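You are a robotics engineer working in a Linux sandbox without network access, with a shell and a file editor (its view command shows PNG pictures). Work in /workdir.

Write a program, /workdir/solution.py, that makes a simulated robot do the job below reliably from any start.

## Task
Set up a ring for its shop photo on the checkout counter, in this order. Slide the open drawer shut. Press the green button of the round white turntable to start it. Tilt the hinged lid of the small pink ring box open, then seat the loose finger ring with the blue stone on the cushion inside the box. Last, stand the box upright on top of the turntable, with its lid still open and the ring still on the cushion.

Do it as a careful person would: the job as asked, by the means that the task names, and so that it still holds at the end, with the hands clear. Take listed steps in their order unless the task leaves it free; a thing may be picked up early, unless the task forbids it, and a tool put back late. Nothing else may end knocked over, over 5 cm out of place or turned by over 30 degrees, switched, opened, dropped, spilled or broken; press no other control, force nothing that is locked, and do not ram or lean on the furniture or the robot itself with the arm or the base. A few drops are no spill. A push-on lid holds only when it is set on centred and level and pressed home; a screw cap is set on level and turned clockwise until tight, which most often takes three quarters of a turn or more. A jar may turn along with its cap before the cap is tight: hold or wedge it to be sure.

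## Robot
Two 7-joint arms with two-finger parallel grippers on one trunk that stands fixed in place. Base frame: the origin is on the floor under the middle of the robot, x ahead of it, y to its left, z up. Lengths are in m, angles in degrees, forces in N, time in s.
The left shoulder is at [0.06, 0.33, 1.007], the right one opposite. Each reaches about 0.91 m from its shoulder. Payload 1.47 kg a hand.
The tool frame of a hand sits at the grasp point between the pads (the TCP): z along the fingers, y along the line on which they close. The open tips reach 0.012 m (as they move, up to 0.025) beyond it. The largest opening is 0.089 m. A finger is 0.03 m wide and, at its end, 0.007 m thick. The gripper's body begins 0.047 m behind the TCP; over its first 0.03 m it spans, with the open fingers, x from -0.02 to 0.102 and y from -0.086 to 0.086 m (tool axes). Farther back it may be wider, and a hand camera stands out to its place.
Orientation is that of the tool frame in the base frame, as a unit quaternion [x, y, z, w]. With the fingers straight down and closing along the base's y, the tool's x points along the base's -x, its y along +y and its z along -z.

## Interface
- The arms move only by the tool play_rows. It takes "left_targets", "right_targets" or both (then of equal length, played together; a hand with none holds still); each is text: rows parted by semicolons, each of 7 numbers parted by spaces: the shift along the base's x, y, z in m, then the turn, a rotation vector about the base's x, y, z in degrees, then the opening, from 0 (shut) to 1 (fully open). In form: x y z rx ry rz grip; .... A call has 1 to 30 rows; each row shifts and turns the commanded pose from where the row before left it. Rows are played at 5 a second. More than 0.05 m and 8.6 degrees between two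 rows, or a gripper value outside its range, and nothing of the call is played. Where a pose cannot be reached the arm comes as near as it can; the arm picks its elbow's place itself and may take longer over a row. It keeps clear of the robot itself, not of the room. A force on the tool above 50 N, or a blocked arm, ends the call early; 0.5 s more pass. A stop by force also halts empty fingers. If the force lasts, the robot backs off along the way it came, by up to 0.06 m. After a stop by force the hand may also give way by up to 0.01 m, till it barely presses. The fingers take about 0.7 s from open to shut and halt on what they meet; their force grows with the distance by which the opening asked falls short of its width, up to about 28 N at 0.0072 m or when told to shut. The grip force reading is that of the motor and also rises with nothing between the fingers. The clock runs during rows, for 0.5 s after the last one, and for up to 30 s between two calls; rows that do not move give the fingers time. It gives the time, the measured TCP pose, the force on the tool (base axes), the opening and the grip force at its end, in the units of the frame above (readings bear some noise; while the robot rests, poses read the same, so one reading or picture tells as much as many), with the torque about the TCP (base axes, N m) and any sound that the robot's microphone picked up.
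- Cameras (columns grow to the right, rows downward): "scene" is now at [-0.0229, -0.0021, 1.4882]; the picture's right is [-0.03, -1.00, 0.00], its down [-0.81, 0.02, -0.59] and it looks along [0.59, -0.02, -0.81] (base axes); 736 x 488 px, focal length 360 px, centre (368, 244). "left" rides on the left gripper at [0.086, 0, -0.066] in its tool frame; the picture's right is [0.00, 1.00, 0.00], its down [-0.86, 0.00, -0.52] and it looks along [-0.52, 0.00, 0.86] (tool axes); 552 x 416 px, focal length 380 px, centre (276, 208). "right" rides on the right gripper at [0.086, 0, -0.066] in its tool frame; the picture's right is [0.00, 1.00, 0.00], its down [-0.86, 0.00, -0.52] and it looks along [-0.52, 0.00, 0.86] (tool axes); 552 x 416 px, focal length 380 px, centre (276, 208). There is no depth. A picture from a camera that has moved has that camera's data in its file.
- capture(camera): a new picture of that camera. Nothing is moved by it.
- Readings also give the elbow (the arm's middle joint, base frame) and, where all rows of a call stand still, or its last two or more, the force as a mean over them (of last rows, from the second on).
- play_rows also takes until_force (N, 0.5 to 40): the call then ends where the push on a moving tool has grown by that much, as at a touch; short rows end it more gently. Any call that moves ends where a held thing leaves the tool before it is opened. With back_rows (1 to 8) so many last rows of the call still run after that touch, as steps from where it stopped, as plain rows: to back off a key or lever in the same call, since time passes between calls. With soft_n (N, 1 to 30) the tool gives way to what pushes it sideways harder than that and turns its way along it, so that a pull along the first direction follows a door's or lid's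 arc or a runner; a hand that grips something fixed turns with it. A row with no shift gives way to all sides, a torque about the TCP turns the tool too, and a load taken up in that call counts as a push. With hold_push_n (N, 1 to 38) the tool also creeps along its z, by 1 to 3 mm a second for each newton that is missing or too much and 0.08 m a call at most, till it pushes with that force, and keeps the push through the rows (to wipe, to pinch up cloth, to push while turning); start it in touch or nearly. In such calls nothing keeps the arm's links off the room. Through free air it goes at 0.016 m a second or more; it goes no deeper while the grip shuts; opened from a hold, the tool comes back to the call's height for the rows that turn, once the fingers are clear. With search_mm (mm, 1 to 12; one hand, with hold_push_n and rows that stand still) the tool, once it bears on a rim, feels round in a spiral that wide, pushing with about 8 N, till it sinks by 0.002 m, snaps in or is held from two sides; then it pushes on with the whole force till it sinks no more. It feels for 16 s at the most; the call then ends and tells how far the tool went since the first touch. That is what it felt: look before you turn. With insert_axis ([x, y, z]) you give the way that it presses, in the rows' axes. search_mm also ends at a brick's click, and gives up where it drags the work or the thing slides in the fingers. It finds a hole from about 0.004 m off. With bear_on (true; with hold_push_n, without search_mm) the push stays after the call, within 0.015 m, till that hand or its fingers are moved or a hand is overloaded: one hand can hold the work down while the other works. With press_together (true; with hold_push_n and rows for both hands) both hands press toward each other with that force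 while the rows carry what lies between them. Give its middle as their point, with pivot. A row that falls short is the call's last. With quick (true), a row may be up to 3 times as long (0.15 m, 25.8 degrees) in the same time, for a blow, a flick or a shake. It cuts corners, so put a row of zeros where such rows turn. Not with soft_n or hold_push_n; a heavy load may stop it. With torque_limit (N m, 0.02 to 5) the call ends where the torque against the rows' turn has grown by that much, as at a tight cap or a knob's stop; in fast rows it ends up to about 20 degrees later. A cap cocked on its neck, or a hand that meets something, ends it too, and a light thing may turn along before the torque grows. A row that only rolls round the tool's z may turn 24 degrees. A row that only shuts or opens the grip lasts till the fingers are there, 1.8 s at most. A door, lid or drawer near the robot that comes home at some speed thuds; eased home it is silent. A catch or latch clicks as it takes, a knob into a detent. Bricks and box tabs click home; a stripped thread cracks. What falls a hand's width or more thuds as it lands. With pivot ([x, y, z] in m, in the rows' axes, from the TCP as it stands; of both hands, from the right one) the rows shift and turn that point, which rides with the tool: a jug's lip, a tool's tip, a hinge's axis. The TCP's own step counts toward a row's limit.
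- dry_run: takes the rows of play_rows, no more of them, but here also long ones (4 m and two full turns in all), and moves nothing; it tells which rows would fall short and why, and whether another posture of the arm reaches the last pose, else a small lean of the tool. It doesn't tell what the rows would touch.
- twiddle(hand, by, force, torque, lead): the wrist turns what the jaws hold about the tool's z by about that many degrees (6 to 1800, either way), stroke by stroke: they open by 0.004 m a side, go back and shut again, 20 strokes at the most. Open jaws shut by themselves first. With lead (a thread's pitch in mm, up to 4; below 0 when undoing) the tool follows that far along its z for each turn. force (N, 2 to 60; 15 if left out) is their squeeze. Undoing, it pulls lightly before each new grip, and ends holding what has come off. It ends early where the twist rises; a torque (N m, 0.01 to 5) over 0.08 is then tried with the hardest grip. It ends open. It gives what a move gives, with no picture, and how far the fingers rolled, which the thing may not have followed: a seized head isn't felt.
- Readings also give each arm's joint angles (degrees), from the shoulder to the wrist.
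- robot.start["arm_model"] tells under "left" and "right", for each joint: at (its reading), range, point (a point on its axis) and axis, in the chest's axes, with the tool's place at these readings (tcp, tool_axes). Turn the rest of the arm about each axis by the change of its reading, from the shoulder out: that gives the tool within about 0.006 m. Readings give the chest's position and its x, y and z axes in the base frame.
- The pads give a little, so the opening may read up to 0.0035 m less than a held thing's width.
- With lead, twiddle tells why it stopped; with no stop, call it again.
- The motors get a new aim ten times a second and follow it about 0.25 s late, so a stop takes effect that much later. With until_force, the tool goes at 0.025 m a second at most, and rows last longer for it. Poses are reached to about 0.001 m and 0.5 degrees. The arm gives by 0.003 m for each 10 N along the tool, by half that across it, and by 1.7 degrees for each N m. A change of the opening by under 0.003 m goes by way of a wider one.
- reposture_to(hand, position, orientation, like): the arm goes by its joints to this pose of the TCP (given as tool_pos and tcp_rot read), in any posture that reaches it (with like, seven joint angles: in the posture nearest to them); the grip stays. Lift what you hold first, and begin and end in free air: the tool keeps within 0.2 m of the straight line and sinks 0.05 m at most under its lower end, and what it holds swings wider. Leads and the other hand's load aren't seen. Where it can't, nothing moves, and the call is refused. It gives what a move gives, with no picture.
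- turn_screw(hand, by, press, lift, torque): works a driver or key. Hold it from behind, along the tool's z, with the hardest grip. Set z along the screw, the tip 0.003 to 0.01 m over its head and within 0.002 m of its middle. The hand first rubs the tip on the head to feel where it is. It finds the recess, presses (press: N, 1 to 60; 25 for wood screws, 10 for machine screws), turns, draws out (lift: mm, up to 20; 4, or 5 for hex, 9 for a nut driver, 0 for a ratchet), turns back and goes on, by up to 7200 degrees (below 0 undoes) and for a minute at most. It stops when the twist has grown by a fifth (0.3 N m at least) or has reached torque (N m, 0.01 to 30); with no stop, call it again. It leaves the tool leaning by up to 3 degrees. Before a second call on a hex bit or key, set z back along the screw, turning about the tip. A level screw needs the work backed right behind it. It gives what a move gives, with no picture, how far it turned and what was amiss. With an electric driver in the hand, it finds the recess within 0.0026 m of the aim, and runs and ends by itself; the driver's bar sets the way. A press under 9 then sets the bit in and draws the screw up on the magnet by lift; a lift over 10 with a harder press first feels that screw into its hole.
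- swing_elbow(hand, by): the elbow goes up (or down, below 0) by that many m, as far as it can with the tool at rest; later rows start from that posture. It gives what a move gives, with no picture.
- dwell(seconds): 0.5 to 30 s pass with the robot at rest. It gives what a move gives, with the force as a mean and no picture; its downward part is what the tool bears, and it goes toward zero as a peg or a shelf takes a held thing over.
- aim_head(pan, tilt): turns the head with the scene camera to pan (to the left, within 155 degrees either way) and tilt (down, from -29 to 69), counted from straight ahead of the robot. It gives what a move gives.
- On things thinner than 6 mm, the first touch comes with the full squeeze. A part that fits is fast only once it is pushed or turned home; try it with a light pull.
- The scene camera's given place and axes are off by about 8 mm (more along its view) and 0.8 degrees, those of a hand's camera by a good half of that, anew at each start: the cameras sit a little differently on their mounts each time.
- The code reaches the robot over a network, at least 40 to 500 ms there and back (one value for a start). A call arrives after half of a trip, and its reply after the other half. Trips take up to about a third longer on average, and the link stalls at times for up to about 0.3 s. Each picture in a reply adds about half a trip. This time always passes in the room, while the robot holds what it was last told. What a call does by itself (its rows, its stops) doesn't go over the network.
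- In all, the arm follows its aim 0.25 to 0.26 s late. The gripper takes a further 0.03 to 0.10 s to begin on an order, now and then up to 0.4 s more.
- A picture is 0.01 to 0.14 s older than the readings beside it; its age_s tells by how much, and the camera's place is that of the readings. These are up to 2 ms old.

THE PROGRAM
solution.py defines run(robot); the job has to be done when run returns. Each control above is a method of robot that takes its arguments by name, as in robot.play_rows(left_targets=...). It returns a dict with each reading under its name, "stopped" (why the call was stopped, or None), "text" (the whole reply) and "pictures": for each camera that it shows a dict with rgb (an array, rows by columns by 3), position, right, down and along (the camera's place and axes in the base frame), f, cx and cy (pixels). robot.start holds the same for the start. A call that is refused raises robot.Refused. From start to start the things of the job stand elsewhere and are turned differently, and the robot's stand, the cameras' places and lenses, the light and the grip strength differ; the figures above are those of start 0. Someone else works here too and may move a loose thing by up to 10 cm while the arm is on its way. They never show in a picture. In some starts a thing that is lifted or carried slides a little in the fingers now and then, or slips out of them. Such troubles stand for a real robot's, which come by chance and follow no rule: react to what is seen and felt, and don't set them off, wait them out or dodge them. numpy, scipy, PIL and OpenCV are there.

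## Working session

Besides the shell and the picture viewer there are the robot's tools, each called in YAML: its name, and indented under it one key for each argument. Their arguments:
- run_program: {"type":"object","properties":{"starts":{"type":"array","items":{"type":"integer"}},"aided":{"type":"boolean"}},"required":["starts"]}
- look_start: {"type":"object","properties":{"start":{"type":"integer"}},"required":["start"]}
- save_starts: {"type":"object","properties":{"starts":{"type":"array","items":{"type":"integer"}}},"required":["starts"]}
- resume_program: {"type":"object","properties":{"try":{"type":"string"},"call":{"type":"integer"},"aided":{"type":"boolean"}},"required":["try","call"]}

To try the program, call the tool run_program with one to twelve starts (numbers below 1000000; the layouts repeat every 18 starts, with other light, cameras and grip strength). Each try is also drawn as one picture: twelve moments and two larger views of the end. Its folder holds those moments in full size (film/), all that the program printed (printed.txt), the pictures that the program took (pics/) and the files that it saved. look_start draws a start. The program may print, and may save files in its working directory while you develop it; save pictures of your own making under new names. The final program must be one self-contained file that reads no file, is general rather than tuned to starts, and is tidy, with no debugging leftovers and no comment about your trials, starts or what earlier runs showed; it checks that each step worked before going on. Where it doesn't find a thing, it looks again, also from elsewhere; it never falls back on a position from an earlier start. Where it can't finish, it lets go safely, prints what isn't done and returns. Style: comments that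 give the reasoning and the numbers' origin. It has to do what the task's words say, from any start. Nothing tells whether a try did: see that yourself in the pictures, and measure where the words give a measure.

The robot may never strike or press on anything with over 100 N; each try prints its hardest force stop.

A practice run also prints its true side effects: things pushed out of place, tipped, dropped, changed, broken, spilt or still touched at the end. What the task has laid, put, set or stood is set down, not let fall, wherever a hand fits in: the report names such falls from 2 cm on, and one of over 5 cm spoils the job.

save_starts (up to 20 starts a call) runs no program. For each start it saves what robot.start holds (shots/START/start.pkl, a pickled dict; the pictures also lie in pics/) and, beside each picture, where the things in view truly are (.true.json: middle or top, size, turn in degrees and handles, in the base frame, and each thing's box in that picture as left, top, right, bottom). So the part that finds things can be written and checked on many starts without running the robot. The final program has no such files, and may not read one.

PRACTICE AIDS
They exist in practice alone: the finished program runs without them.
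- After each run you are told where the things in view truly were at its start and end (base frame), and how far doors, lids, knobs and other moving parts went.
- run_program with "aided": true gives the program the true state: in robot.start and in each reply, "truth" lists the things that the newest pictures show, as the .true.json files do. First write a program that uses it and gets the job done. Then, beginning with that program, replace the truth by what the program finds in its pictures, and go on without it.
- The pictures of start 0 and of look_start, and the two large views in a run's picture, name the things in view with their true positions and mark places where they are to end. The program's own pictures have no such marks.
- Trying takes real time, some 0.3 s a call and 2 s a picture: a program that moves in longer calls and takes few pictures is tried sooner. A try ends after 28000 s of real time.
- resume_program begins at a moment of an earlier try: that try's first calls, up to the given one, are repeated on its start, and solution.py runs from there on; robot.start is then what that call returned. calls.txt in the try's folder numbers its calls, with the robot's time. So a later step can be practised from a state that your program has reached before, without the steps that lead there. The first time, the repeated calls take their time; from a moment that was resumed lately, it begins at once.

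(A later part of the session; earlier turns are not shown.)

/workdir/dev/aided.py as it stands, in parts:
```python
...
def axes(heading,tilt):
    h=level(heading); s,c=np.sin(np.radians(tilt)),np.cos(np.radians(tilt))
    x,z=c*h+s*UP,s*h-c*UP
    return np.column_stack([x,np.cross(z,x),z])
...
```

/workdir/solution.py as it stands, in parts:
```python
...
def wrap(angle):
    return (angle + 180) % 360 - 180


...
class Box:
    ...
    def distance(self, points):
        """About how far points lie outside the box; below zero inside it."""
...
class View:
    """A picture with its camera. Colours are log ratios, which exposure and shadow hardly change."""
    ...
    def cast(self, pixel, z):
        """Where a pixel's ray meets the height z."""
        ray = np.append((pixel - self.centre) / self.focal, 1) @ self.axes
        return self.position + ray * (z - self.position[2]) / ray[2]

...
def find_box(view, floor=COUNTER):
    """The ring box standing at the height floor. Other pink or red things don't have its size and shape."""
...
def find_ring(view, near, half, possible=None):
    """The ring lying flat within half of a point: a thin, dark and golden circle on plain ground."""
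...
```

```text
truly, at the start (base frame, m): earring cards drawer middle [0.412, 0.047, 0.739], slid to 0.12 (shut 0.0, open 0.338); photo turntable button middle [0.567, 0.05, 0.88], slid to -0.0 (shut 0.0, open 0.002); pink ring box lid middle [0.452, -0.086, 0.895], turned to -0.0 degrees (shut 0.0, open 95.0); blue solitaire ring middle [0.373, -0.069, 0.863], turned 81.0 degrees; pink ring box cushion top [0.452, -0.086, 0.882], turned 169.0 degrees; ring box middle [0.452, -0.086, 0.871], turned 169.0 degrees; photo turntable top [0.67, 0.05, 0.91], turned -90.0 degrees; rubber stamp middle [0.44, 0.25, 0.899], turned -90.0 degrees; earring sleeve middle [0.41, -0.23, 0.862], turned -90.0 degrees; ink pad middle [0.57, 0.25, 0.868], turned -90.0 degrees; earring sleeve middle [0.41, -0.33, 0.862], turned -90.0 degrees; bag sealer arm middle [0.625, -0.23, 0.996], turned to 24.0 degrees (shut 24.0, open -1.0); blank gift card middle [0.44, 0.39, 0.86], turned -90.0 degrees; photo turntable plate middle [0.67, 0.05, 0.906], turned to -0.0 degrees (shut 0.0, open 360.0); photo turntable middle [0.67, 0.05, 0.88], turned -90.0 degrees; kite earring card middle [0.37, 0.202, 0.742], turned -90.0 degrees
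truly, at the end (base frame, m): earring cards drawer middle [0.532, 0.047, 0.739], slid to -0.0 (shut 0.0, open 0.338); photo turntable button middle [0.567, 0.05, 0.88], slid to -0.0 (shut 0.0, open 0.002); pink ring box lid middle [0.711, 0.048, 0.959], turned to 90.9 degrees (shut 0.0, open 95.0); blue solitaire ring middle [0.67, 0.048, 0.935], turned -112.0 degrees; pink ring box cushion top [0.673, 0.047, 0.932], turned -88.0 degrees; ring box middle [0.673, 0.047, 0.921], turned -88.0 degrees; photo turntable top [0.67, 0.05, 0.91], turned 107.0 degrees; earring sleeve middle [0.41, -0.33, 0.862], turned -90.0 degrees; kraft gift bag middle [0.51, 0.57, 0.924]; blank gift card middle [0.44, 0.39, 0.86], turned -90.0 degrees; earring sleeve middle [0.41, -0.23, 0.862], turned -90.0 degrees; card reader cancel key middle [0.376, -0.704, 0.885], slid to -0.0 (shut 0.0, open 0.002); rubber stamp middle [0.44, 0.25, 0.899], turned -90.0 degrees; card reader five key middle [0.409, -0.72, 0.891], slid to -0.0 (shut 0.0, open 0.002); card reader enter key middle [0.376, -0.737, 0.885], slid to -0.0 (shut 0.0, open 0.002); bag sealer arm middle [0.625, -0.23, 0.996], turned to 24.0 degrees (shut 24.0, open -1.0)
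truly, parts that move: earring cards drawer slides from 0 (shut) to 338 (open) mm: 120 at the start, -0 to 120 on the way, -0 at the end; photo turntable button slides from 0 (shut) to 2 (open) mm: -0 at the start, -0 to 1.7 on the way, -0 at the end; pink ring box lid turns from 0 (shut) to 95 (open) degrees: -0 at the start, -0 to 95 on the way, 90.9 at the end; bag sealer arm turns from 24 (shut) to -1 (open) degrees: 24 at the start, 24 to 24 on the way, 24 at the end; photo turntable plate turns from 0 (shut) to 360 (open) degrees: -0 at the start, -0 to 7888.4 on the way, 7888.4 at the end; card reader cancel key slides from 0 (shut) to 2 (open) mm: -0 at the start, -0 to -0 on the way, -0 at the end; card reader five key slides from 0 (shut) to 2 (open) mm: -0 at the start, -0 to -0 on the way, -0 at the end; card reader enter key slides from 0 (shut) to 2 (open) mm: -0 at the start, -0 to -0 on the way, -0 at the end
Done: the open box stands on the turning turntable with the ring on its cushion.

start 224: the program ran to its end; ended at 344 s after 139 calls; force stops 0; side effects: none; picture: runs/023_start224/film.png
truly, at the start (base frame, m): earring cards drawer middle [0.412, 0.047, 0.739], slid to 0.12 (shut 0.0, open 0.338); photo turntable button middle [0.567, 0.05, 0.88], slid to -0.0 (shut 0.0, open 0.002); pink ring box lid middle [0.356, 0.191, 0.895], turned to -0.0 degrees (shut 0.0, open 95.0); blue solitaire ring middle [0.381, -0.161, 0.863], turned 154.0 degrees; pink ring box cushion top [0.356, 0.191, 0.882], turned -117.0 degrees; ring box middle [0.356, 0.191, 0.871], turned -117.0 degrees; photo turntable top [0.67, 0.05, 0.91], turned -90.0 degrees; rubber stamp middle [0.44, 0.25, 0.899], turned -90.0 degrees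; blank gift card middle [0.44, 0.39, 0.86], turned -90.0 degrees; earring sleeve middle [0.41, -0.23, 0.862], turned -90.0 degrees; ink pad middle [0.57, 0.25, 0.868], turned -90.0 degrees; bag sealer arm middle [0.625, -0.23, 0.996], turned to 24.0 degrees (shut 24.0, open -1.0); earring sleeve middle [0.41, -0.33, 0.862], turned -90.0 degrees; photo turntable plate middle [0.67, 0.05, 0.906], turned to -0.0 degrees (shut 0.0, open 360.0); four-bead earring card middle [0.37, -0.046, 0.742], turned -90.0 degrees; three-bead earring card middle [0.37, -0.108, 0.742], turned -90.0 degrees
truly, at the end (base frame, m): earring cards drawer middle [0.532, 0.047, 0.739], slid to -0.0 (shut 0.0, open 0.338); photo turntable button middle [0.568, 0.05, 0.88], slid to -0.0 (shut 0.0, open 0.002); pink ring box lid middle [0.685, 0.086, 0.959], turned to 91.0 degrees (shut 0.0, open 95.0); blue solitaire ring middle [0.669, 0.045, 0.935], turned -46.0 degrees; pink ring box cushion top [0.673, 0.05, 0.932], turned -18.0 degrees; ring box middle [0.673, 0.05, 0.921], turned -18.0 degrees; photo turntable top [0.671, 0.05, 0.91], turned -85.0 degrees; earring sleeve middle [0.41, -0.33, 0.862], turned -90.0 degrees; kraft gift bag middle [0.51, 0.57, 0.924]; blank gift card middle [0.44, 0.39, 0.86], turned -90.0 degrees; earring sleeve middle [0.41, -0.23, 0.862], turned -90.0 degrees; card reader cancel key middle [0.376, -0.704, 0.885], slid to -0.0 (shut 0.0, open 0.002); rubber stamp middle [0.44, 0.25, 0.899], turned -90.0 degrees; card reader five key middle [0.409, -0.72, 0.891], slid to -0.0 (shut 0.0, open 0.002); card reader enter key middle [0.376, -0.737, 0.885], slid to -0.0 (shut 0.0, open 0.002); bag sealer arm middle [0.625, -0.23, 0.996], turned to 24.0 degrees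 (shut 24.0, open -1.0)
truly, parts that move: earring cards drawer slides from 0 (shut) to 338 (open) mm: 120 at the start, -0 to 120 on the way, -0 at the end; photo turntable button slides from 0 (shut) to 2 (open) mm: -0 at the start, -0 to 1.2 on the way, -0 at the end; pink ring box lid turns from 0 (shut) to 95 (open) degrees: -0 at the start, -0 to 95 on the way, 91 at the end; bag sealer arm turns from 24 (shut) to -1 (open) degrees: 24 at the start, 24 to 24 on the way, 24 at the end; photo turntable plate turns from 0 (shut) to 360 (open) degrees: -0 at the start, -0 to 12004.3 on the way, 12004.3 at the end; card reader cancel key slides from 0 (shut) to 2 (open) mm: -0 at the start, -0 to -0 on the way, -0 at the end; card reader five key slides from 0 (shut) to 2 (open) mm: -0 at the start, -0 to -0 on the way, -0 at the end; card reader enter key slides from 0 (shut) to 2 (open) mm: -0 at the start, -0 to -0 on the way, -0 at the end
Done: the open box stands on the turning turntable with the ring on its cushion.

start 225: the program ran to its end; ended at 304 s after 139 calls; force stops 0; side effects: none; picture: runs/023_start225/film.png
truly, at the start (base frame, m): earring cards drawer middle [0.412, -0.003, 0.739], slid to 0.12 (shut 0.0, open 0.338); photo turntable button middle [0.567, 0.0, 0.88], slid to -0.0 (shut 0.0, open 0.002); pink ring box lid middle [0.377, 0.152, 0.895], turned to -0.0 degrees (shut 0.0, open 95.0); blue solitaire ring middle [0.406, 0.04, 0.863], turned 174.0 degrees; pink ring box cushion top [0.377, 0.152, 0.882], turned 22.0 degrees; ring box middle [0.377, 0.152, 0.871], turned 22.0 degrees; photo turntable top [0.67, 0.0, 0.91], turned -90.0 degrees; rubber stamp middle [0.44, 0.2, 0.899], turned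 -90.0 degrees; blank gift card middle [0.44, 0.34, 0.86], turned -90.0 degrees; earring sleeve middle [0.41, -0.28, 0.862], turned -90.0 degrees; ink pad middle [0.57, 0.2, 0.868], turned -90.0 degrees; bag sealer arm middle [0.625, -0.28, 0.996], turned to 24.0 degrees (shut 24.0, open -1.0); kraft gift bag middle [0.51, 0.52, 0.924]; three-bead earring card middle [0.37, 0.214, 0.742], turned -90.0 degrees; earring sleeve middle [0.41, -0.38, 0.862], turned -90.0 degrees; four-bead earring card middle [0.37, -0.096, 0.742], turned -90.0 degrees
truly, at the end (base frame, m): earring cards drawer middle [0.532, -0.003, 0.739], slid to -0.0 (shut 0.0, open 0.338); photo turntable button middle [0.568, 0.0, 0.88], slid to -0.0 (shut 0.0, open 0.002); pink ring box lid middle [0.709, -0.001, 0.959], turned to 90.7 degrees (shut 0.0, open 95.0); blue solitaire ring middle [0.667, 0.0, 0.935], turned -70.0 degrees; pink ring box cushion top [0.67, 0.0, 0.932], turned -92.0 degrees; ring box middle [0.67, 0.0, 0.921], turned -92.0 degrees; photo turntable top [0.67, 0.0, 0.91], turned -111.0 degrees; earring sleeve middle [0.41, -0.38, 0.862], turned -90.0 degrees; kraft gift bag middle [0.51, 0.52, 0.924]; earring sleeve middle [0.41, -0.28, 0.862], turned -90.0 degrees; blank gift card middle [0.44, 0.34, 0.86], turned -90.0 degrees; bag sealer arm middle [0.625, -0.28, 0.996], turned to 24.0 degrees (shut 24.0, open -1.0); rubber stamp middle [0.44, 0.2, 0.899], turned -90.0 degrees; wrapping tissue middle [0.47, 0.75, 0.86]; card reader cancel key middle [0.376, -0.754, 0.885], slid to -0.0 (shut 0.0, open 0.002)
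truly, parts that move: earring cards drawer slides from 0 (shut) to 338 (open) mm: 120 at the start, -0 to 120 on the way, -0 at the end; photo turntable button slides from 0 (shut) to 2 (open) mm: -0 at the start, -0 to 1.5 on the way, -0 at the end; pink ring box lid turns from 0 (shut) to 95 (open) degrees: -0 at the start, -0 to 95 on the way, 90.7 at the end; bag sealer arm turns from 24 (shut) to -1 (open) degrees: 24 at the start, 24 to 24 on the way, 24 at the end; card reader cancel key slides from 0 (shut) to 2 (open) mm: -0 at the start, -0 to -0 on the way, -0 at the end; photo turntable plate turns from 0 (shut) to 360 (open) degrees: -0 at the start, -0 to 10558.2 on the way, 10558.2 at the end
Done: the open box stands on the turning turntable with the ring on its cushion.

start 226: the program ran to its end; ended at 251 s after 121 calls; force stops 0; side effects: none; picture: runs/023_start226/film.png
truly, at the start (base frame, m): earring cards drawer middle [0.462, 0.047, 0.739], slid to 0.12 (shut 0.0, open 0.338); photo turntable button middle [0.617, 0.05, 0.88], slid to -0.0 (shut 0.0, open 0.002); pink ring box lid middle [0.474, 0.052, 0.895], turned to -0.0 degrees (shut 0.0, open 95.0); blue solitaire ring middle [0.51, -0.146, 0.863], turned 167.0 degrees; pink ring box cushion top [0.474, 0.052, 0.882], turned 116.0 degrees; ring box middle [0.474, 0.052, 0.871], turned 116.0 degrees; photo turntable top [0.72, 0.05, 0.91], turned -90.0 degrees; earring sleeve middle [0.46, -0.23, 0.862], turned -90.0 degrees; rubber stamp middle [0.49, 0.25, 0.899], turned -90.0 degrees; earring sleeve middle [0.46, -0.33, 0.862], turned -90.0 degrees; oval drop earring card middle [0.35, -0.108, 0.742], turned -90.0 degrees; three-bead earring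 card middle [0.42, -0.108, 0.742], turned -90.0 degrees; ink pad middle [0.62, 0.25, 0.868], turned -90.0 degrees; stud earring card middle [0.35, -0.17, 0.742], turned -90.0 degrees; oval drop earring card middle [0.42, -0.17, 0.742], turned -90.0 degrees; triangle earring card middle [0.35, -0.046, 0.742], turned -90.0 degrees
truly, at the end (base frame, m): earring cards drawer middle [0.582, 0.047, 0.739], slid to -0.0 (shut 0.0, open 0.338); photo turntable button middle [0.618, 0.05, 0.88], slid to -0.0 (shut 0.0, open 0.002); pink ring box lid middle [0.752, 0.026, 0.959], turned to 91.5 degrees (shut 0.0, open 95.0); blue solitaire ring middle [0.721, 0.052, 0.935], turned -143.0 degrees; pink ring box cushion top [0.722, 0.051, 0.932], turned -129.0 degrees; ring box middle [0.722, 0.051, 0.921], turned -129.0 degrees; photo turntable top [0.72, 0.05, 0.91], turned 8.0 degrees; earring sleeve middle [0.46, -0.33, 0.862], turned -90.0 degrees; blank gift card middle [0.49, 0.39, 0.86], turned -90.0 degrees; kraft gift bag middle [0.56, 0.57, 0.924]; earring sleeve middle [0.46, -0.23, 0.862], turned -90.0 degrees; card reader cancel key middle [0.426, -0.704, 0.885], slid to -0.0 (shut 0.0, open 0.002); rubber stamp middle [0.49, 0.25, 0.899], turned -90.0 degrees; card reader five key middle [0.459, -0.72, 0.891], slid to -0.0 (shut 0.0, open 0.002); card reader enter key middle [0.426, -0.737, 0.885], slid to -0.0 (shut 0.0, open 0.002)
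truly, parts that move: earring cards drawer slides from 0 (shut) to 338 (open) mm: 120 at the start, -0 to 120 on the way, -0 at the end; photo turntable button slides from 0 (shut) to 2 (open) mm: -0 at the start, -0 to 1.4 on the way, -0 at the end; pink ring box lid turns from 0 (shut) to 95 (open) degrees: -0 at the start, -0 to 95 on the way, 91.5 at the end; card reader cancel key slides from 0 (shut) to 2 (open) mm: -0 at the start, -0 to -0 on the way, -0 at the end; card reader five key slides from 0 (shut) to 2 (open) mm: -0 at the start, -0 to -0 on the way, -0 at the end; card reader enter key slides from 0 (shut) to 2 (open) mm: -0 at the start, -0 to -0 on the way, -0 at the end; photo turntable plate turns from 0 (shut) to 360 (open) degrees: -0 at the start, -0 to 8150.8 on the way, 8150.8 at the end; bag sealer arm turns from 24 (shut) to -1 (open) degrees: 24 at the start, 24 to 24 on the way, 24 at the end
Done: the open box stands on the turning turntable with the ring on its cushion.

start 227: the program ran to its end; ended at 335 s after 139 calls; force stops 0; side effects: none; picture: runs/023_start227/film.png
truly, at the start (base frame, m): earring cards drawer middle [0.562, 0.047, 0.739], slid to 0.12 (shut 0.0, open 0.338); photo turntable button middle [0.717, 0.05, 0.88], slid to -0.0 (shut 0.0, open 0.002); pink ring box lid middle [0.565, -0.131, 0.895], turned to -0.0 degrees (shut 0.0, open 95.0); blue solitaire ring middle [0.638, -0.103, 0.863], turned 82.0 degrees; pink ring box cushion top [0.565, -0.131, 0.882], turned -70.0 degrees; ring box middle [0.565, -0.131, 0.871], turned -70.0 degrees; photo turntable top [0.82, 0.05, 0.91], turned -90.0 degrees; rubber stamp middle [0.59, 0.25, 0.899], turned -90.0 degrees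; earring sleeve middle [0.56, -0.23, 0.862], turned -90.0 degrees; flower earring card middle [0.45, 0.14, 0.742], turned -90.0 degrees; kite earring card middle [0.45, 0.078, 0.742], turned -90.0 degrees; earring sleeve middle [0.56, -0.33, 0.862], turned -90.0 degrees; stud earring card middle [0.45, 0.202, 0.742], turned -90.0 degrees; oval drop earring card middle [0.45, 0.016, 0.742], turned -90.0 degrees; star earring card middle [0.52, 0.14, 0.742], turned -90.0 degrees; two-bead earring card middle [0.52, 0.078, 0.742], turned -90.0 degrees
truly, at the end (base frame, m): earring cards drawer middle [0.682, 0.047, 0.739], slid to -0.0 (shut 0.0, open 0.338); photo turntable button middle [0.718, 0.05, 0.88], slid to -0.0 (shut 0.0, open 0.002); pink ring box lid middle [0.834, 0.087, 0.959], turned to 91.4 degrees (shut 0.0, open 95.0); blue solitaire ring middle [0.823, 0.047, 0.935], turned -36.0 degrees; pink ring box cushion top [0.825, 0.049, 0.932], turned -13.0 degrees; ring box middle [0.825, 0.049, 0.921], turned -13.0 degrees; photo turntable top [0.821, 0.05, 0.91], turned -152.0 degrees; earring sleeve middle [0.56, -0.33, 0.862], turned -90.0 degrees
truly, parts that move: earring cards drawer slides from 0 (shut) to 338 (open) mm: 120 at the start, -0 to 120 on the way, -0 at the end; photo turntable button slides from 0 (shut) to 2 (open) mm: -0 at the start, -0 to 1.3 on the way, -0 at the end; pink ring box lid turns from 0 (shut) to 95 (open) degrees: -0 at the start, -0 to 95 on the way, 91.4 at the end; photo turntable plate turns from 0 (shut) to 360 (open) degrees: -0 at the start, -0 to 11558.9 on the way, 11558.9 at the end
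Done: the open box stands on the turning turntable with the ring on its cushion.

start 228: the program ran to its end; ended at 224 s after 110 calls; force stops 0; side effects: none; picture: runs/023_start228/film.png
truly, at the start (base frame, m): earring cards drawer middle [0.512, 0.097, 0.739], slid to 0.12 (shut 0.0, open 0.338); photo turntable button middle [0.667, 0.1, 0.88], slid to -0.0 (shut 0.0, open 0.002); pink ring box lid middle [0.534, -0.053, 0.895], turned to -0.0 degrees (shut 0.0, open 95.0); blue solitaire ring middle [0.531, 0.058, 0.863], turned 148.0 degrees; pink ring box cushion top [0.534, -0.053, 0.882], turned 146.0 degrees; ring box middle [0.534, -0.053, 0.871], turned 146.0 degrees; photo turntable top [0.77, 0.1, 0.91], turned -90.0 degrees; earring sleeve middle [0.51, -0.18, 0.862], turned -90.0 degrees; earring sleeve middle [0.51, -0.28, 0.862], turned -90.0 degrees; rubber stamp middle [0.54, 0.3, 0.899], turned -90.0 degrees; stud earring card middle [0.4, -0.12, 0.742], turned -90.0 degrees; oval drop earring card middle [0.4, -0.058, 0.742], turned -90.0 degrees; bag sealer arm middle [0.725, -0.18, 0.996], turned to 24.0 degrees (shut 24.0, open -1.0); oval drop earring card middle [0.47, -0.12, 0.742], turned -90.0 degrees; three-bead earring card middle [0.47, -0.058, 0.742], turned -90.0 degrees; triangle earring card middle [0.4, 0.004, 0.742], turned -90.0 degrees
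truly, at the end (base frame, m): earring cards drawer middle [0.632, 0.097, 0.739], slid to -0.0 (shut 0.0, open 0.338); photo turntable button middle [0.667, 0.1, 0.88], slid to -0.0 (shut 0.0, open 0.002); pink ring box lid middle [0.758, 0.06, 0.958], turned to 92.6 degrees (shut 0.0, open 95.0); blue solitaire ring middle [0.771, 0.101, 0.935], turned 177.0 degrees; pink ring box cushion top [0.77, 0.098, 0.932], turned 162.0 degrees; ring box middle [0.77, 0.098, 0.921], turned 162.0 degrees; photo turntable top [0.77, 0.1, 0.91], turned -165.0 degrees; earring sleeve middle [0.51, -0.28, 0.862], turned -90.0 degrees; blank gift card middle [0.54, 0.44, 0.86], turned -90.0 degrees; card reader cancel key middle [0.476, -0.654, 0.885], slid to -0.0 (shut 0.0, open 0.002); rubber stamp middle [0.54, 0.3, 0.899], turned -90.0 degrees; card reader five key middle [0.509, -0.67, 0.891], slid to -0.0 (shut 0.0, open 0.002); kraft gift bag middle [0.61, 0.62, 0.924]
truly, parts that move: earring cards drawer slides from 0 (shut) to 338 (open) mm: 120 at the start, -0 to 120 on the way, -0 at the end; photo turntable button slides from 0 (shut) to 2 (open) mm: -0 at the start, -0 to 1.6 on the way, -0 at the end; pink ring box lid turns from 0 (shut) to 95 (open) degrees: -0 at the start, -0 to 95 on the way, 92.6 at the end; bag sealer arm turns from 24 (shut) to -1 (open) degrees: 24 at the start, 24 to 24 on the way, 24 at the end; photo turntable plate turns from 0 (shut) to 360 (open) degrees: -0 at the start, -0 to 6890.5 on the way, 6890.5 at the end; card reader cancel key slides from 0 (shut) to 2 (open) mm: -0 at the start, -0 to -0 on the way, -0 at the end; card reader five key slides from 0 (shut) to 2 (open) mm: -0 at the start, -0 to -0 on the way, -0 at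 the end
Done: the open box stands on the turning turntable with the ring on its cushion.

start 229: the program ran to its end; ended at 297 s after 141 calls; force stops 0; side effects: none; picture: runs/023_start229/film.png
truly, at the start (base frame, m): earring cards drawer middle [0.462, 0.047, 0.739], slid to 0.12 (shut 0.0, open 0.338); photo turntable button middle [0.617, 0.05, 0.88], slid to -0.0 (shut 0.0, open 0.002); pink ring box lid middle [0.494, 0.127, 0.895], turned to -0.0 degrees (shut 0.0, open 95.0); blue solitaire ring middle [0.608, -0.129, 0.863], turned -84.0 degrees; pink ring box cushion top [0.494, 0.127, 0.882], turned -147.0 degrees; ring box middle [0.494, 0.127, 0.871], turned -147.0 degrees; photo turntable top [0.72, 0.05, 0.91], turned -90.0 degrees; earring sleeve middle [0.46, -0.23, 0.862], turned -90.0 degrees; rubber stamp middle [0.49, 0.25, 0.899], turned -90.0 degrees; earring sleeve middle [0.46, -0.33, 0.862], turned -90.0 degrees; blank gift card middle [0.49, 0.39, 0.86], turned -90.0 degrees; oval drop earring card middle [0.35, -0.108, 0.742], turned -90.0 degrees; three-bead earring card middle [0.42, -0.108, 0.742], turned -90.0 degrees; ink pad middle [0.62, 0.25, 0.868], turned -90.0 degrees; stud earring card middle [0.35, -0.17, 0.742], turned -90.0 degrees; triangle earring card middle [0.35, -0.046, 0.742], turned -90.0 degrees
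truly, at the end (base frame, m): earring cards drawer middle [0.582, 0.047, 0.739], slid to -0.0 (shut 0.0, open 0.338); photo turntable button middle [0.619, 0.05, 0.88], slid to -0.0 (shut 0.0, open 0.002); pink ring box lid middle [0.746, 0.02, 0.959], turned to 91.2 degrees (shut 0.0, open 95.0); blue solitaire ring middle [0.719, 0.052, 0.935], turned -77.0 degrees; pink ring box cushion top [0.72, 0.048, 0.932], turned -138.0 degrees; ring box middle [0.72, 0.048, 0.921], turned -138.0 degrees; photo turntable top [0.722, 0.05, 0.91], turned -56.0 degrees; earring sleeve middle [0.46, -0.33, 0.862], turned -90.0 degrees; blank gift card middle [0.49, 0.39, 0.86], turned -90.0 degrees; kraft gift bag middle [0.56, 0.57, 0.924]; earring sleeve middle [0.46, -0.23, 0.862], turned -90.0 degrees; card reader cancel key middle [0.426, -0.704, 0.885], slid to -0.0 (shut 0.0, open 0.002); rubber stamp middle [0.49, 0.25, 0.899], turned -90.0 degrees; card reader five key middle [0.459, -0.72, 0.891], slid to -0.0 (shut 0.0, open 0.002); card reader enter key middle [0.426, -0.737, 0.885], slid to -0.0 (shut 0.0, open 0.002)
truly, parts that move: earring cards drawer slides from 0 (shut) to 338 (open) mm: 120 at the start, -0 to 120 on the way, -0 at the end; photo turntable button slides from 0 (shut) to 2 (open) mm: -0 at the start, -0 to 0.8 on the way, -0 at the end; pink ring box lid turns from 0 (shut) to 95 (open) degrees: -0 at the start, -0 to 95 on the way, 91.2 at the end; card reader cancel key slides from 0 (shut) to 2 (open) mm: -0 at the start, -0 to -0 on the way, -0 at the end; card reader five key slides from 0 (shut) to 2 (open) mm: -0 at the start, -0 to -0 on the way, -0 at the end; card reader enter key slides from 0 (shut) to 2 (open) mm: -0 at the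 start, -0 to -0 on the way, -0 at the end; photo turntable plate turns from 0 (shut) to 360 (open) degrees: -0 at the start, -0 to 10244.1 on the way, 10244.1 at the end; bag sealer arm turns from 24 (shut) to -1 (open) degrees: 24 at the start, 24 to 24 on the way, 24 at the end
Done: the open box stands on the turning turntable with the ring on its cushion.

start 230: the program ran to its end; ended at 328 s after 139 calls; force stops 0; side effects: none; picture: runs/023_start230/film.png
truly, at the start (base frame, m): earring cards drawer middle [0.412, 0.047, 0.739], slid to 0.12 (shut 0.0, open 0.338); photo turntable button middle [0.567, 0.05, 0.88], slid to -0.0 (shut 0.0, open 0.002); pink ring box lid middle [0.401, 0.096, 0.895], turned to -0.0 degrees (shut 0.0, open 95.0); blue solitaire ring middle [0.543, -0.089, 0.863], turned -161.0 degrees; pink ring box cushion top [0.401, 0.096, 0.882], turned -55.0 degrees; ring box middle [0.401, 0.096, 0.871], turned -55.0 degrees; photo turntable top [0.67, 0.05, 0.91], turned -90.0 degrees; rubber stamp middle [0.44, 0.25, 0.899], turned -90.0 degrees; blank gift card middle [0.44, 0.39, 0.86], turned -90.0 degrees; ink pad middle [0.57, 0.25, 0.868], turned -90.0 degrees; earring sleeve middle [0.41, -0.23, 0.862], turned -90.0 degrees; bag sealer arm middle [0.625, -0.23, 0.996], turned to 24.0 degrees (shut 24.0, open -1.0); three-bead earring card middle [0.37, 0.264, 0.742], turned -90.0 degrees; earring sleeve middle [0.41, -0.33, 0.862], turned -90.0 degrees; kite earring card middle [0.37, 0.202, 0.742], turned -90.0 degrees; two-bead earring card middle [0.3, 0.264, 0.742], turned -90.0 degrees
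truly, at the end (base frame, m): earring cards drawer middle [0.532, 0.047, 0.739], slid to -0.0 (shut 0.0, open 0.338); photo turntable button middle [0.567, 0.05, 0.88], slid to -0.0 (shut 0.0, open 0.002); pink ring box lid middle [0.706, 0.07, 0.959], turned to 91.0 degrees (shut 0.0, open 95.0); blue solitaire ring middle [0.673, 0.05, 0.935], turned 63.0 degrees; pink ring box cushion top [0.673, 0.051, 0.932], turned -61.0 degrees; ring box middle [0.673, 0.051, 0.921], turned -61.0 degrees; photo turntable top [0.67, 0.05, 0.91], turned -12.0 degrees; earring sleeve middle [0.41, -0.33, 0.862], turned -90.0 degrees; kraft gift bag middle [0.51, 0.57, 0.924]; blank gift card middle [0.44, 0.39, 0.86], turned -90.0 degrees; earring sleeve middle [0.41, -0.23, 0.862], turned -90.0 degrees; card reader cancel key middle [0.376, -0.704, 0.885], slid to -0.0 (shut 0.0, open 0.002); rubber stamp middle [0.44, 0.25, 0.899], turned -90.0 degrees; card reader five key middle [0.409, -0.72, 0.891], slid to -0.0 (shut 0.0, open 0.002); card reader enter key middle [0.376, -0.737, 0.885], slid to -0.0 (shut 0.0, open 0.002); bag sealer arm middle [0.625, -0.23, 0.996], turned to 24.0 degrees (shut 24.0, open -1.0)
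truly, parts that move: earring cards drawer slides from 0 (shut) to 338 (open) mm: 120 at the start, -0 to 120 on the way, -0 at the end; photo turntable button slides from 0 (shut) to 2 (open) mm: -0 at the start, -0 to 1.5 on the way, -0 at the end; pink ring box lid turns from 0 (shut) to 95 (open) degrees: -0 at the start, -0 to 95 on the way, 91 at the end; bag sealer arm turns from 24 (shut) to -1 (open) degrees: 24 at the start, 24 to 24 on the way, 24 at the end; card reader cancel key slides from 0 (shut) to 2 (open) mm: -0 at the start, -0 to -0 on the way, -0 at the end; card reader five key slides from 0 (shut) to 2 (open) mm: -0 at the start, -0 to -0 on the way, -0 at the end; photo turntable plate turns from 0 (shut) to 360 (open) degrees: -0 at the start, -0 to 11361.2 on the way, 11361.2 at the end; card reader enter key slides from 0 (shut) to 2 (open) mm: -0 at the start, -0 to -0 on the way, -0 at the end
Done: the open box stands on the turning turntable with the ring on its cushion.

start 231: the program ran to its end; ended at 249 s after 112 calls; force stops 0; side effects: none; picture: runs/023_start231/film.png
truly, at the start (base frame, m): earring cards drawer middle [0.512, 0.097, 0.739], slid to 0.12 (shut 0.0, open 0.338); photo turntable button middle [0.667, 0.1, 0.88], slid to -0.0 (shut 0.0, open 0.002); pink ring box lid middle [0.586, -0.034, 0.895], turned to -0.0 degrees (shut 0.0, open 95.0); blue solitaire ring middle [0.454, -0.046, 0.863], turned 153.0 degrees; pink ring box cushion top [0.586, -0.034, 0.882], turned 123.0 degrees; ring box middle [0.586, -0.034, 0.871], turned 123.0 degrees; photo turntable top [0.77, 0.1, 0.91], turned -90.0 degrees; rubber stamp middle [0.54, 0.3, 0.899], turned -90.0 degrees;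 earring sleeve middle [0.51, -0.18, 0.862], turned -90.0 degrees; blank gift card middle [0.54, 0.44, 0.86], turned -90.0 degrees; earring sleeve middle [0.51, -0.28, 0.862], turned -90.0 degrees; ink pad middle [0.67, 0.3, 0.868], turned -90.0 degrees; stud earring card middle [0.4, 0.252, 0.742], turned -90.0 degrees; flower earring card middle [0.4, 0.19, 0.742], turned -90.0 degrees; kite earring card middle [0.47, 0.252, 0.742], turned -90.0 degrees; two-bead earring card middle [0.4, 0.314, 0.742], turned -90.0 degrees
truly, at the end (base frame, m): earring cards drawer middle [0.632, 0.097, 0.739], slid to -0.0 (shut 0.0, open 0.338); photo turntable button middle [0.669, 0.101, 0.88], slid to -0.0 (shut 0.0, open 0.002); pink ring box lid middle [0.803, 0.125, 0.959], turned to 91.4 degrees (shut 0.0, open 95.0); pink ring box cushion top [0.773, 0.102, 0.932], turned -53.0 degrees; ring box middle [0.773, 0.102, 0.921], turned -53.0 degrees; photo turntable top [0.772, 0.1, 0.91], turned -28.0 degrees; earring sleeve middle [0.51, -0.28, 0.862], turned -90.0 degrees; blank gift card middle [0.54, 0.44, 0.86], turned -90.0 degrees; card reader cancel key middle [0.476, -0.654, 0.885], slid to -0.0 (shut 0.0, open 0.002); card reader enter key middle [0.476, -0.687, 0.885], slid to -0.0 (shut 0.0, open 0.002); rubber stamp middle [0.54, 0.3, 0.899], turned -90.0 degrees; card reader five key middle [0.509, -0.67, 0.891], slid to -0.0 (shut 0.0, open 0.002); kraft gift bag middle [0.61, 0.62, 0.924]
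truly, parts that move: earring cards drawer slides from 0 (shut) to 338 (open) mm: 120 at the start, -0 to 120 on the way, -0 at the end; photo turntable button slides from 0 (shut) to 2 (open) mm: -0 at the start, -0 to 1 on the way, -0 at the end; pink ring box lid turns from 0 (shut) to 95 (open) degrees: -0 at the start, -0 to 95 on the way, 91.4 at the end; card reader cancel key slides from 0 (shut) to 2 (open) mm: -0 at the start, -0 to -0 on the way, -0 at the end; card reader enter key slides from 0 (shut) to 2 (open) mm: -0 at the start, -0 to -0 on the way, -0 at the end; card reader five key slides from 0 (shut) to 2 (open) mm: -0 at the start, -0 to -0 on the way, -0 at the end; photo turntable plate turns from 0 (shut) to 360 (open) degrees: -0 at the start, -0 to 7740.7 on the way, 7740.7 at the end
Done: the open box stands on the turning turntable with the ring on its cushion.
```

View /workdir/runs/023_start231/film.png

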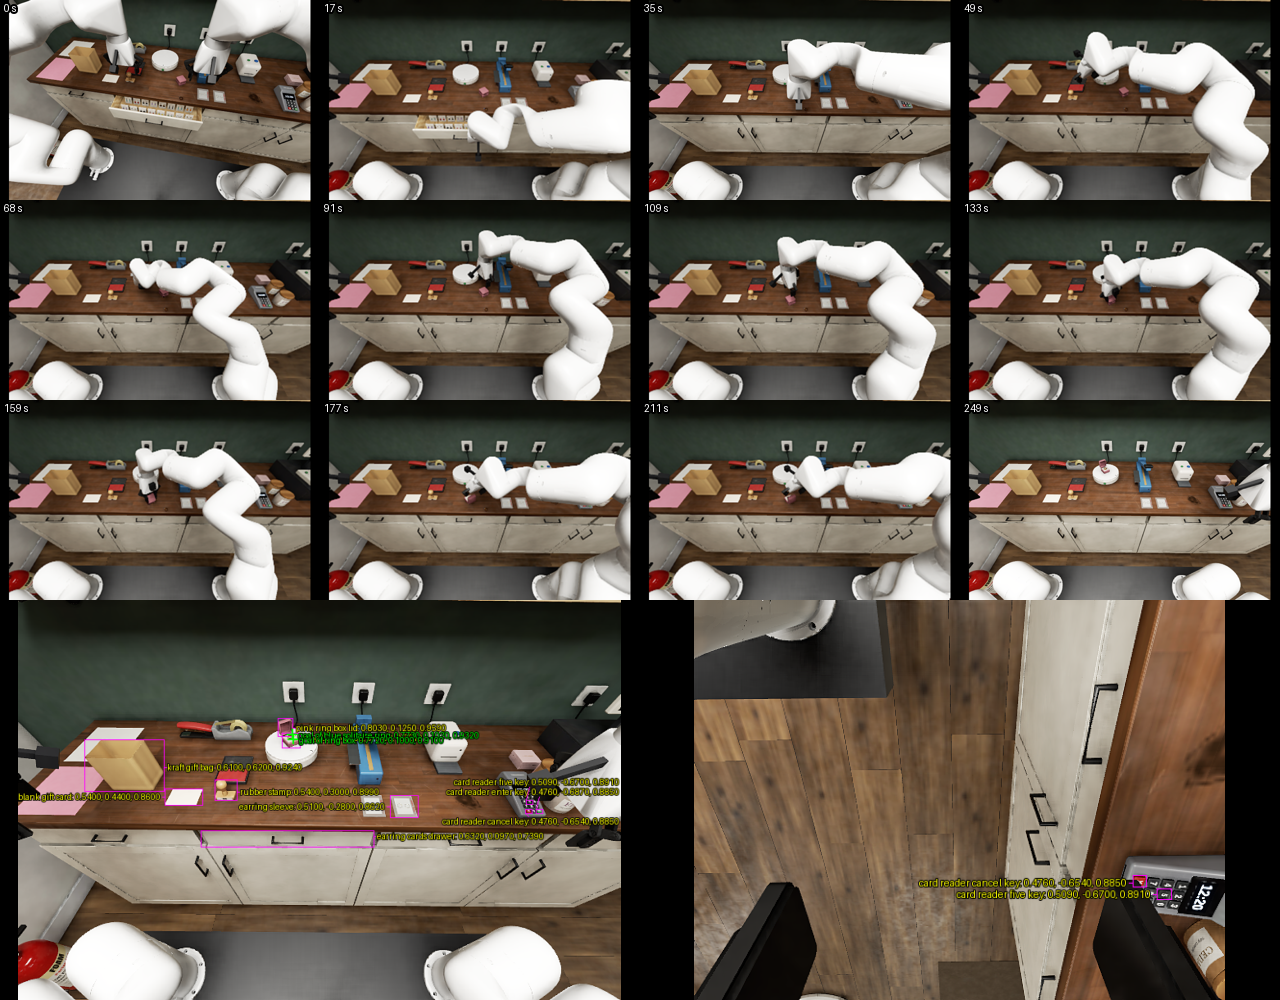

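```bash
cd /workdir && ls runs/023_start231/pics | tail -5; ls runs/023_start231/film; cat dev/mont.py; head -c 1500 runs/023_start231/calls.txt; echo; tail -12 runs/023_start231/calls.txt | cut -c1-300
```

```text
124_right.png
137_right.json
137_right.png
139_right.json
139_right.png
00_0s.png
01_17s.png
02_35s.png
03_49s.png
04_68s.png
05_91s.png
06_109s.png
07_133s.png
08_159s.png
09_177s.png
10_211s.png
11_249s.png
import sys
from PIL import Image, ImageDraw
out,cols,scale=sys.argv[1],int(sys.argv[2]),float(sys.argv[3]); fs=sys.argv[4:]
ims=[Image.open(f).convert('RGB') for f in fs]
ims=[i.resize((int(i.width*scale),int(i.height*scale)),Image.LANCZOS) for i in ims]
w=max(i.width for i in ims);h=max(i.height for i in ims)
W=Image.new('RGB',(w*cols,h*((len(ims)+cols-1)//cols)))
for k,(i,f) in enumerate(zip(ims,fs)):
    ImageDraw.Draw(i).text((3,3),'/'.join(f.split('/')[-3:]),fill=(255,255,0)); W.paste(i,((k%cols)*w,(k//cols)*h))
W.save(out)
1 4.7 s play_rows
2 8.6 s play_rows
3 10.0 s aim_head
4 10.2 s capture
5 14.4 s play_rows
6 16.8 s play_rows
7 20.7 s play_rows
8 26.3 s play_rows
9 30.5 s play_rows
10 32.3 s play_rows
11 34.8 s play_rows
12 35.1 s capture
13 41.2 s play_rows
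14 41.4 s capture
15 44.1 s play_rows
16 44.3 s capture
17 49.1 s play_rows
18 49.4 s capture
19 53.5 s play_rows
20 54.8 s reposture_to
21 55.0 s capture
22 59.0 s play_rows
23 59.2 s capture
24 62.9 s play_rows
25 64.9 s play_rows
26 68.2 s play_rows
27 73.1 s play_rows
28 74.7 s play_rows
29 77.1 s play_rows
30 79.8 s play_rows
31 80.0 s capture
32 81.5 s dwell
33 81.8 s capture
34 84.8 s play_rows
35 85.1 s capture
36 90.6 s play_rows
37 92.5 s play_rows
38 95.7 s play_rows
39 97.3 s play_rows
40 98.9 s play_rows
41 101.4 s play_rows
42 102.9 s play_rows
43 105.7 s play_rows
44 106.9 s play_rows
45 109.0 s play_rows
46 113.4 s play_rows
47 113.6 s capture
48 117.5 s play_rows
49 119.3 s play_rows
50 122.4 s play_rows
51 123.6 s play_rows
52 125.2 s play_rows
53 126.6 s dwell
54 128.1 s play_rows
55 130.3 s play_rows
56 132.4 s play_rows
57 132.7 s capture
58 134.9 s play_rows
59 137.0 s play_rows
60 139.2 s play_rows
61 140.7 s play_rows
62 141.9 s play_rows
63 144.0 s play_rows
64 146.2 s play_rows
65 146.4 s capture
66 150.4 s play_rows
67 152.2 s play_rows
68 155.3 s play_rows
69 156.5 s play_rows
70 158.5 s play_rows
71 159.9 s dwell
72 161.4 s play_rows
73 163.6 s play_rows
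74 165.8 s play_rows
75 167.9 s play_rows
76 170.0 s p
101 221.7 s play_rows
102 222.8 s play_rows
103 225.6 s play_rows
104 230.5 s play_rows
105 234.4 s play_rows
106 237.3 s play_rows
107 239.6 s play_rows
108 241.2 s reposture_to
109 241.4 s capture
110 243.3 s dwell
111 243.5 s capture
112 248.7 s play_rows
```

```bash
cd /workdir && python - <<'E'
import glob
from PIL import Image, ImageDraw
W=Image.new('RGB',(4*330,3*330))
for k,s in enumerate(range(220,232)):
    f=sorted(glob.glob(f'runs/023_start{s}/pics/*_right.png'))[-1]
    im=Image.open(f).convert('RGB').crop((276-110,208-110,276+110,208+110)).resize((330,330),Image.LANCZOS)
    ImageDraw.Draw(im).text((3,3),f'{s} {f.split("/")[-1]}',fill=(255,0,0))
    W.paste(im,((k%4)*330,(k//4)*330))
W.save('pics/end023.png')
im=Image.open('runs/023_start231/film/11_249s.png'); print(im.size)
im.crop((290,130,390,220)).resize((900,810),Image.LANCZOS).save('pics/end231_scene.png')
E
for s in $(seq 220 231); do echo -n "$s: captures "; grep -c capture runs/023_start$s/calls.txt; done
```

```text
(640, 400)
220: captures 21
221: captures 22
222: captures 24
223: captures 20
224: captures 22
225: captures 22
226: captures 21
227: captures 22
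228: captures 19
229: captures 22
230: captures 21
231: captures 20
```

View /workdir/pics/end023.png

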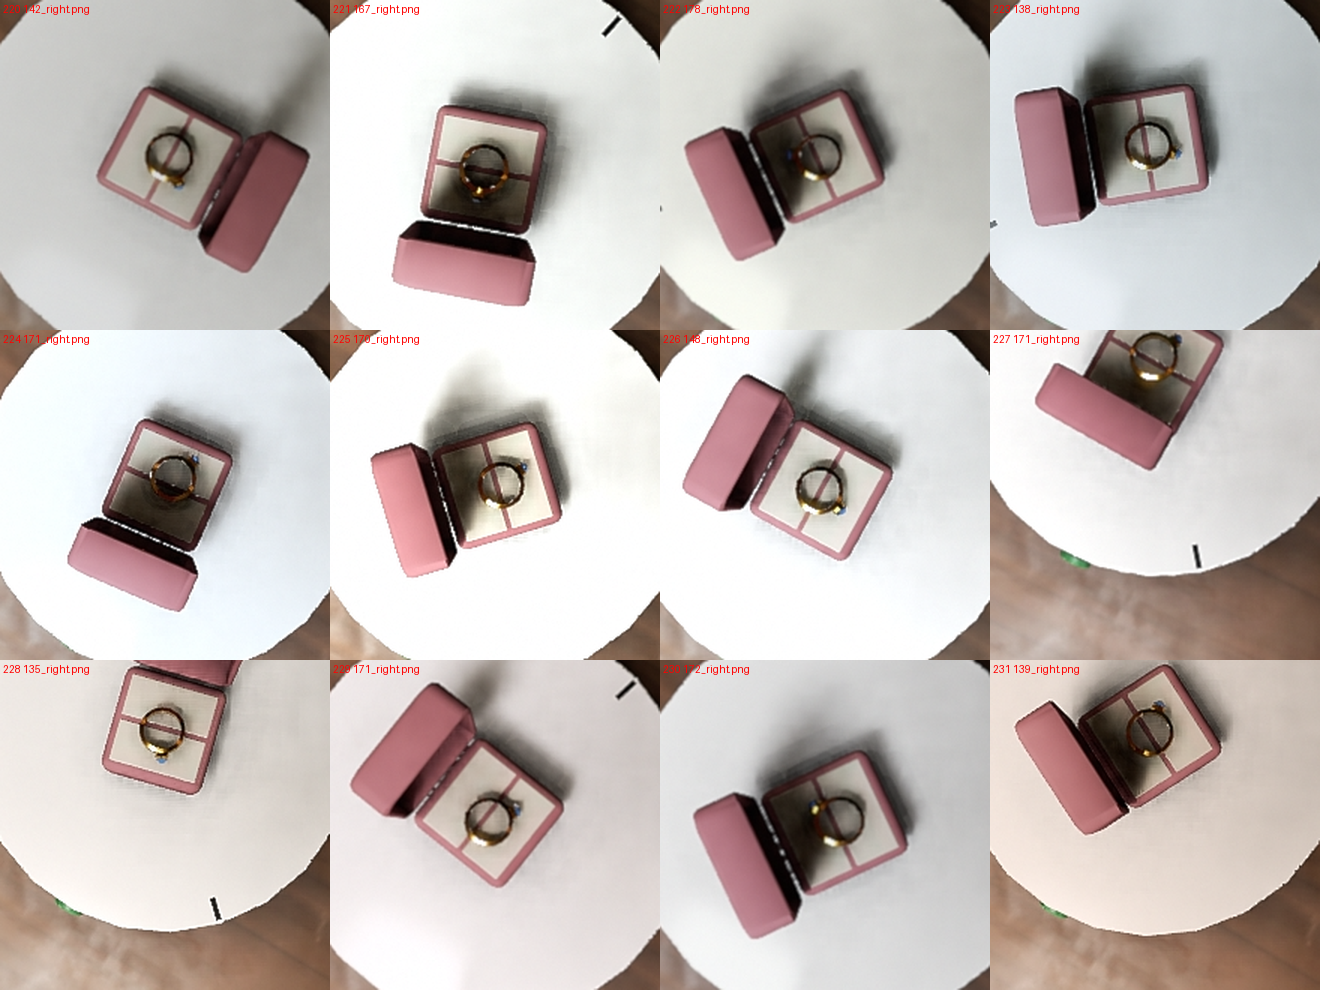

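View /workdir/pics/end231_scene.png

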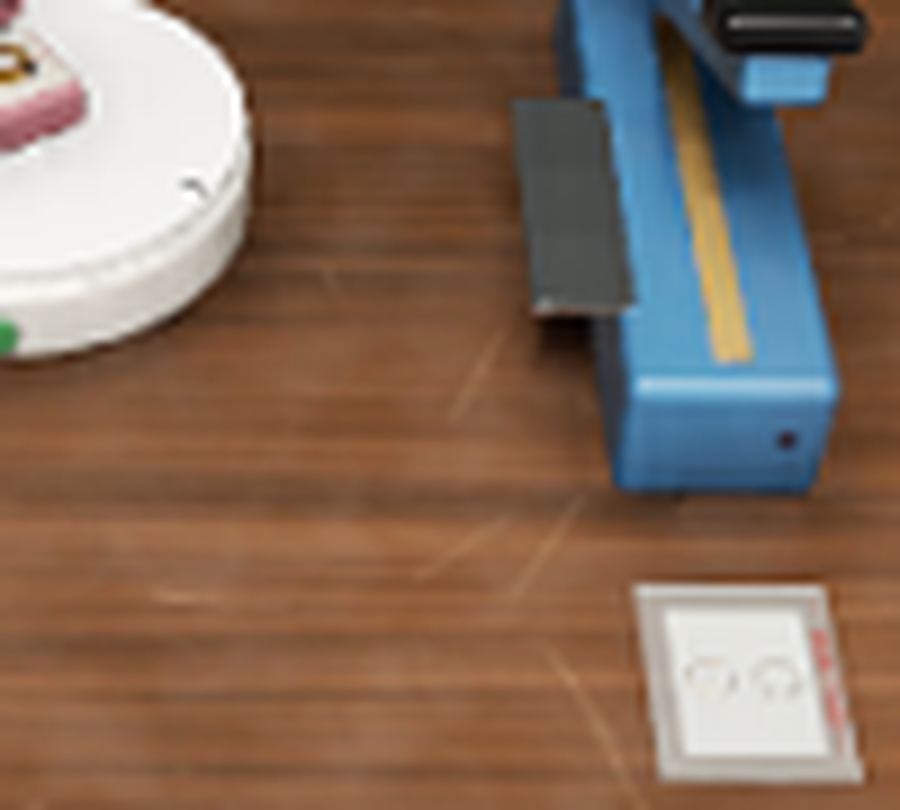

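```bash
cd /workdir && cat > dev/trace.py <<'E'
"""Offline: replay the box/ring finders over a try's hand-camera pictures."""
import sys, glob, json, numpy as np
from PIL import Image
from multiprocessing import Pool
sys.path.insert(0,'/workdir')
import solution as S
def load(f):
    d=json.load(open(f[:-4]+'.json'))
    return d, np.array(Image.open(f).convert('RGB'))
def one(run):
    out=[run]
    caps=[l.split() for l in open(run+'/calls.txt') if 'capture' in l]
    fs=sorted(glob.glob(run+'/pics/*.png'))
    fs=[f for f in fs if not f.split('/')[-1].startswith('000')]
    for c,f in zip(caps,fs):
        if 'right' not in f: continue
        d,rgb=load(f); d['rgb']=rgb
        v=S.View(d)
        h=v.position[2]-S.COUNTER
        b=S.find_box(v) if v.axes[2,2]<-0.99 else None
        r=None
        if v.axes[2,2]<-0.99:
            r=S.find_ring(v,v.cast(v.centre,S.COUNTER),0.85*h,(lambda p:b.distance(p)>0) if b else None)
        out.append(f"  c{c[0]:>3} {float(c[1]):5.0f}s h{h:.2f} dn{-v.axes[2,2]:.2f}"+(f" box {b.centre[0]:.3f} {b.centre[1]:.3f} f{S.wrap(b.front):.0f} lid{b.lid:.0f}" if b else '')+(f" ring {r.centre[0]:.3f} {r.centre[1]:.3f}" if r else ''))
    return out
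if __name__=='__main__':
    with Pool(4) as p:
        for o in p.map(one,sys.argv[1:]): print('\n'.join(o))
E
cat runs/023_start231/pics/139_right.json; ls runs/023_start231/pics | grep png | tr '\n' ' '
```

```text
{"position": [0.7364, 0.0826, 1.1908], "right": [0.5159, -0.8566, 0.0004], "down": [-0.8565, -0.5157, 0.0178], "along": [-0.0151, -0.0096, -0.9999], "f": 379.6, "cx": 276.0, "cy": 208.0, "age_s": 0.036}000_left.png 000_right.png 000_scene.png 005_scene.png 016_scene.png 019_right.png 021_right.png 024_right.png 028_right.png 030_right.png 041_right.png 044_right.png 046_right.png 062_right.png 075_right.png 084_right.png 103_right.png 106_right.png 108_right.png 117_right.png 124_right.png 137_right.png 139_right.png 
```

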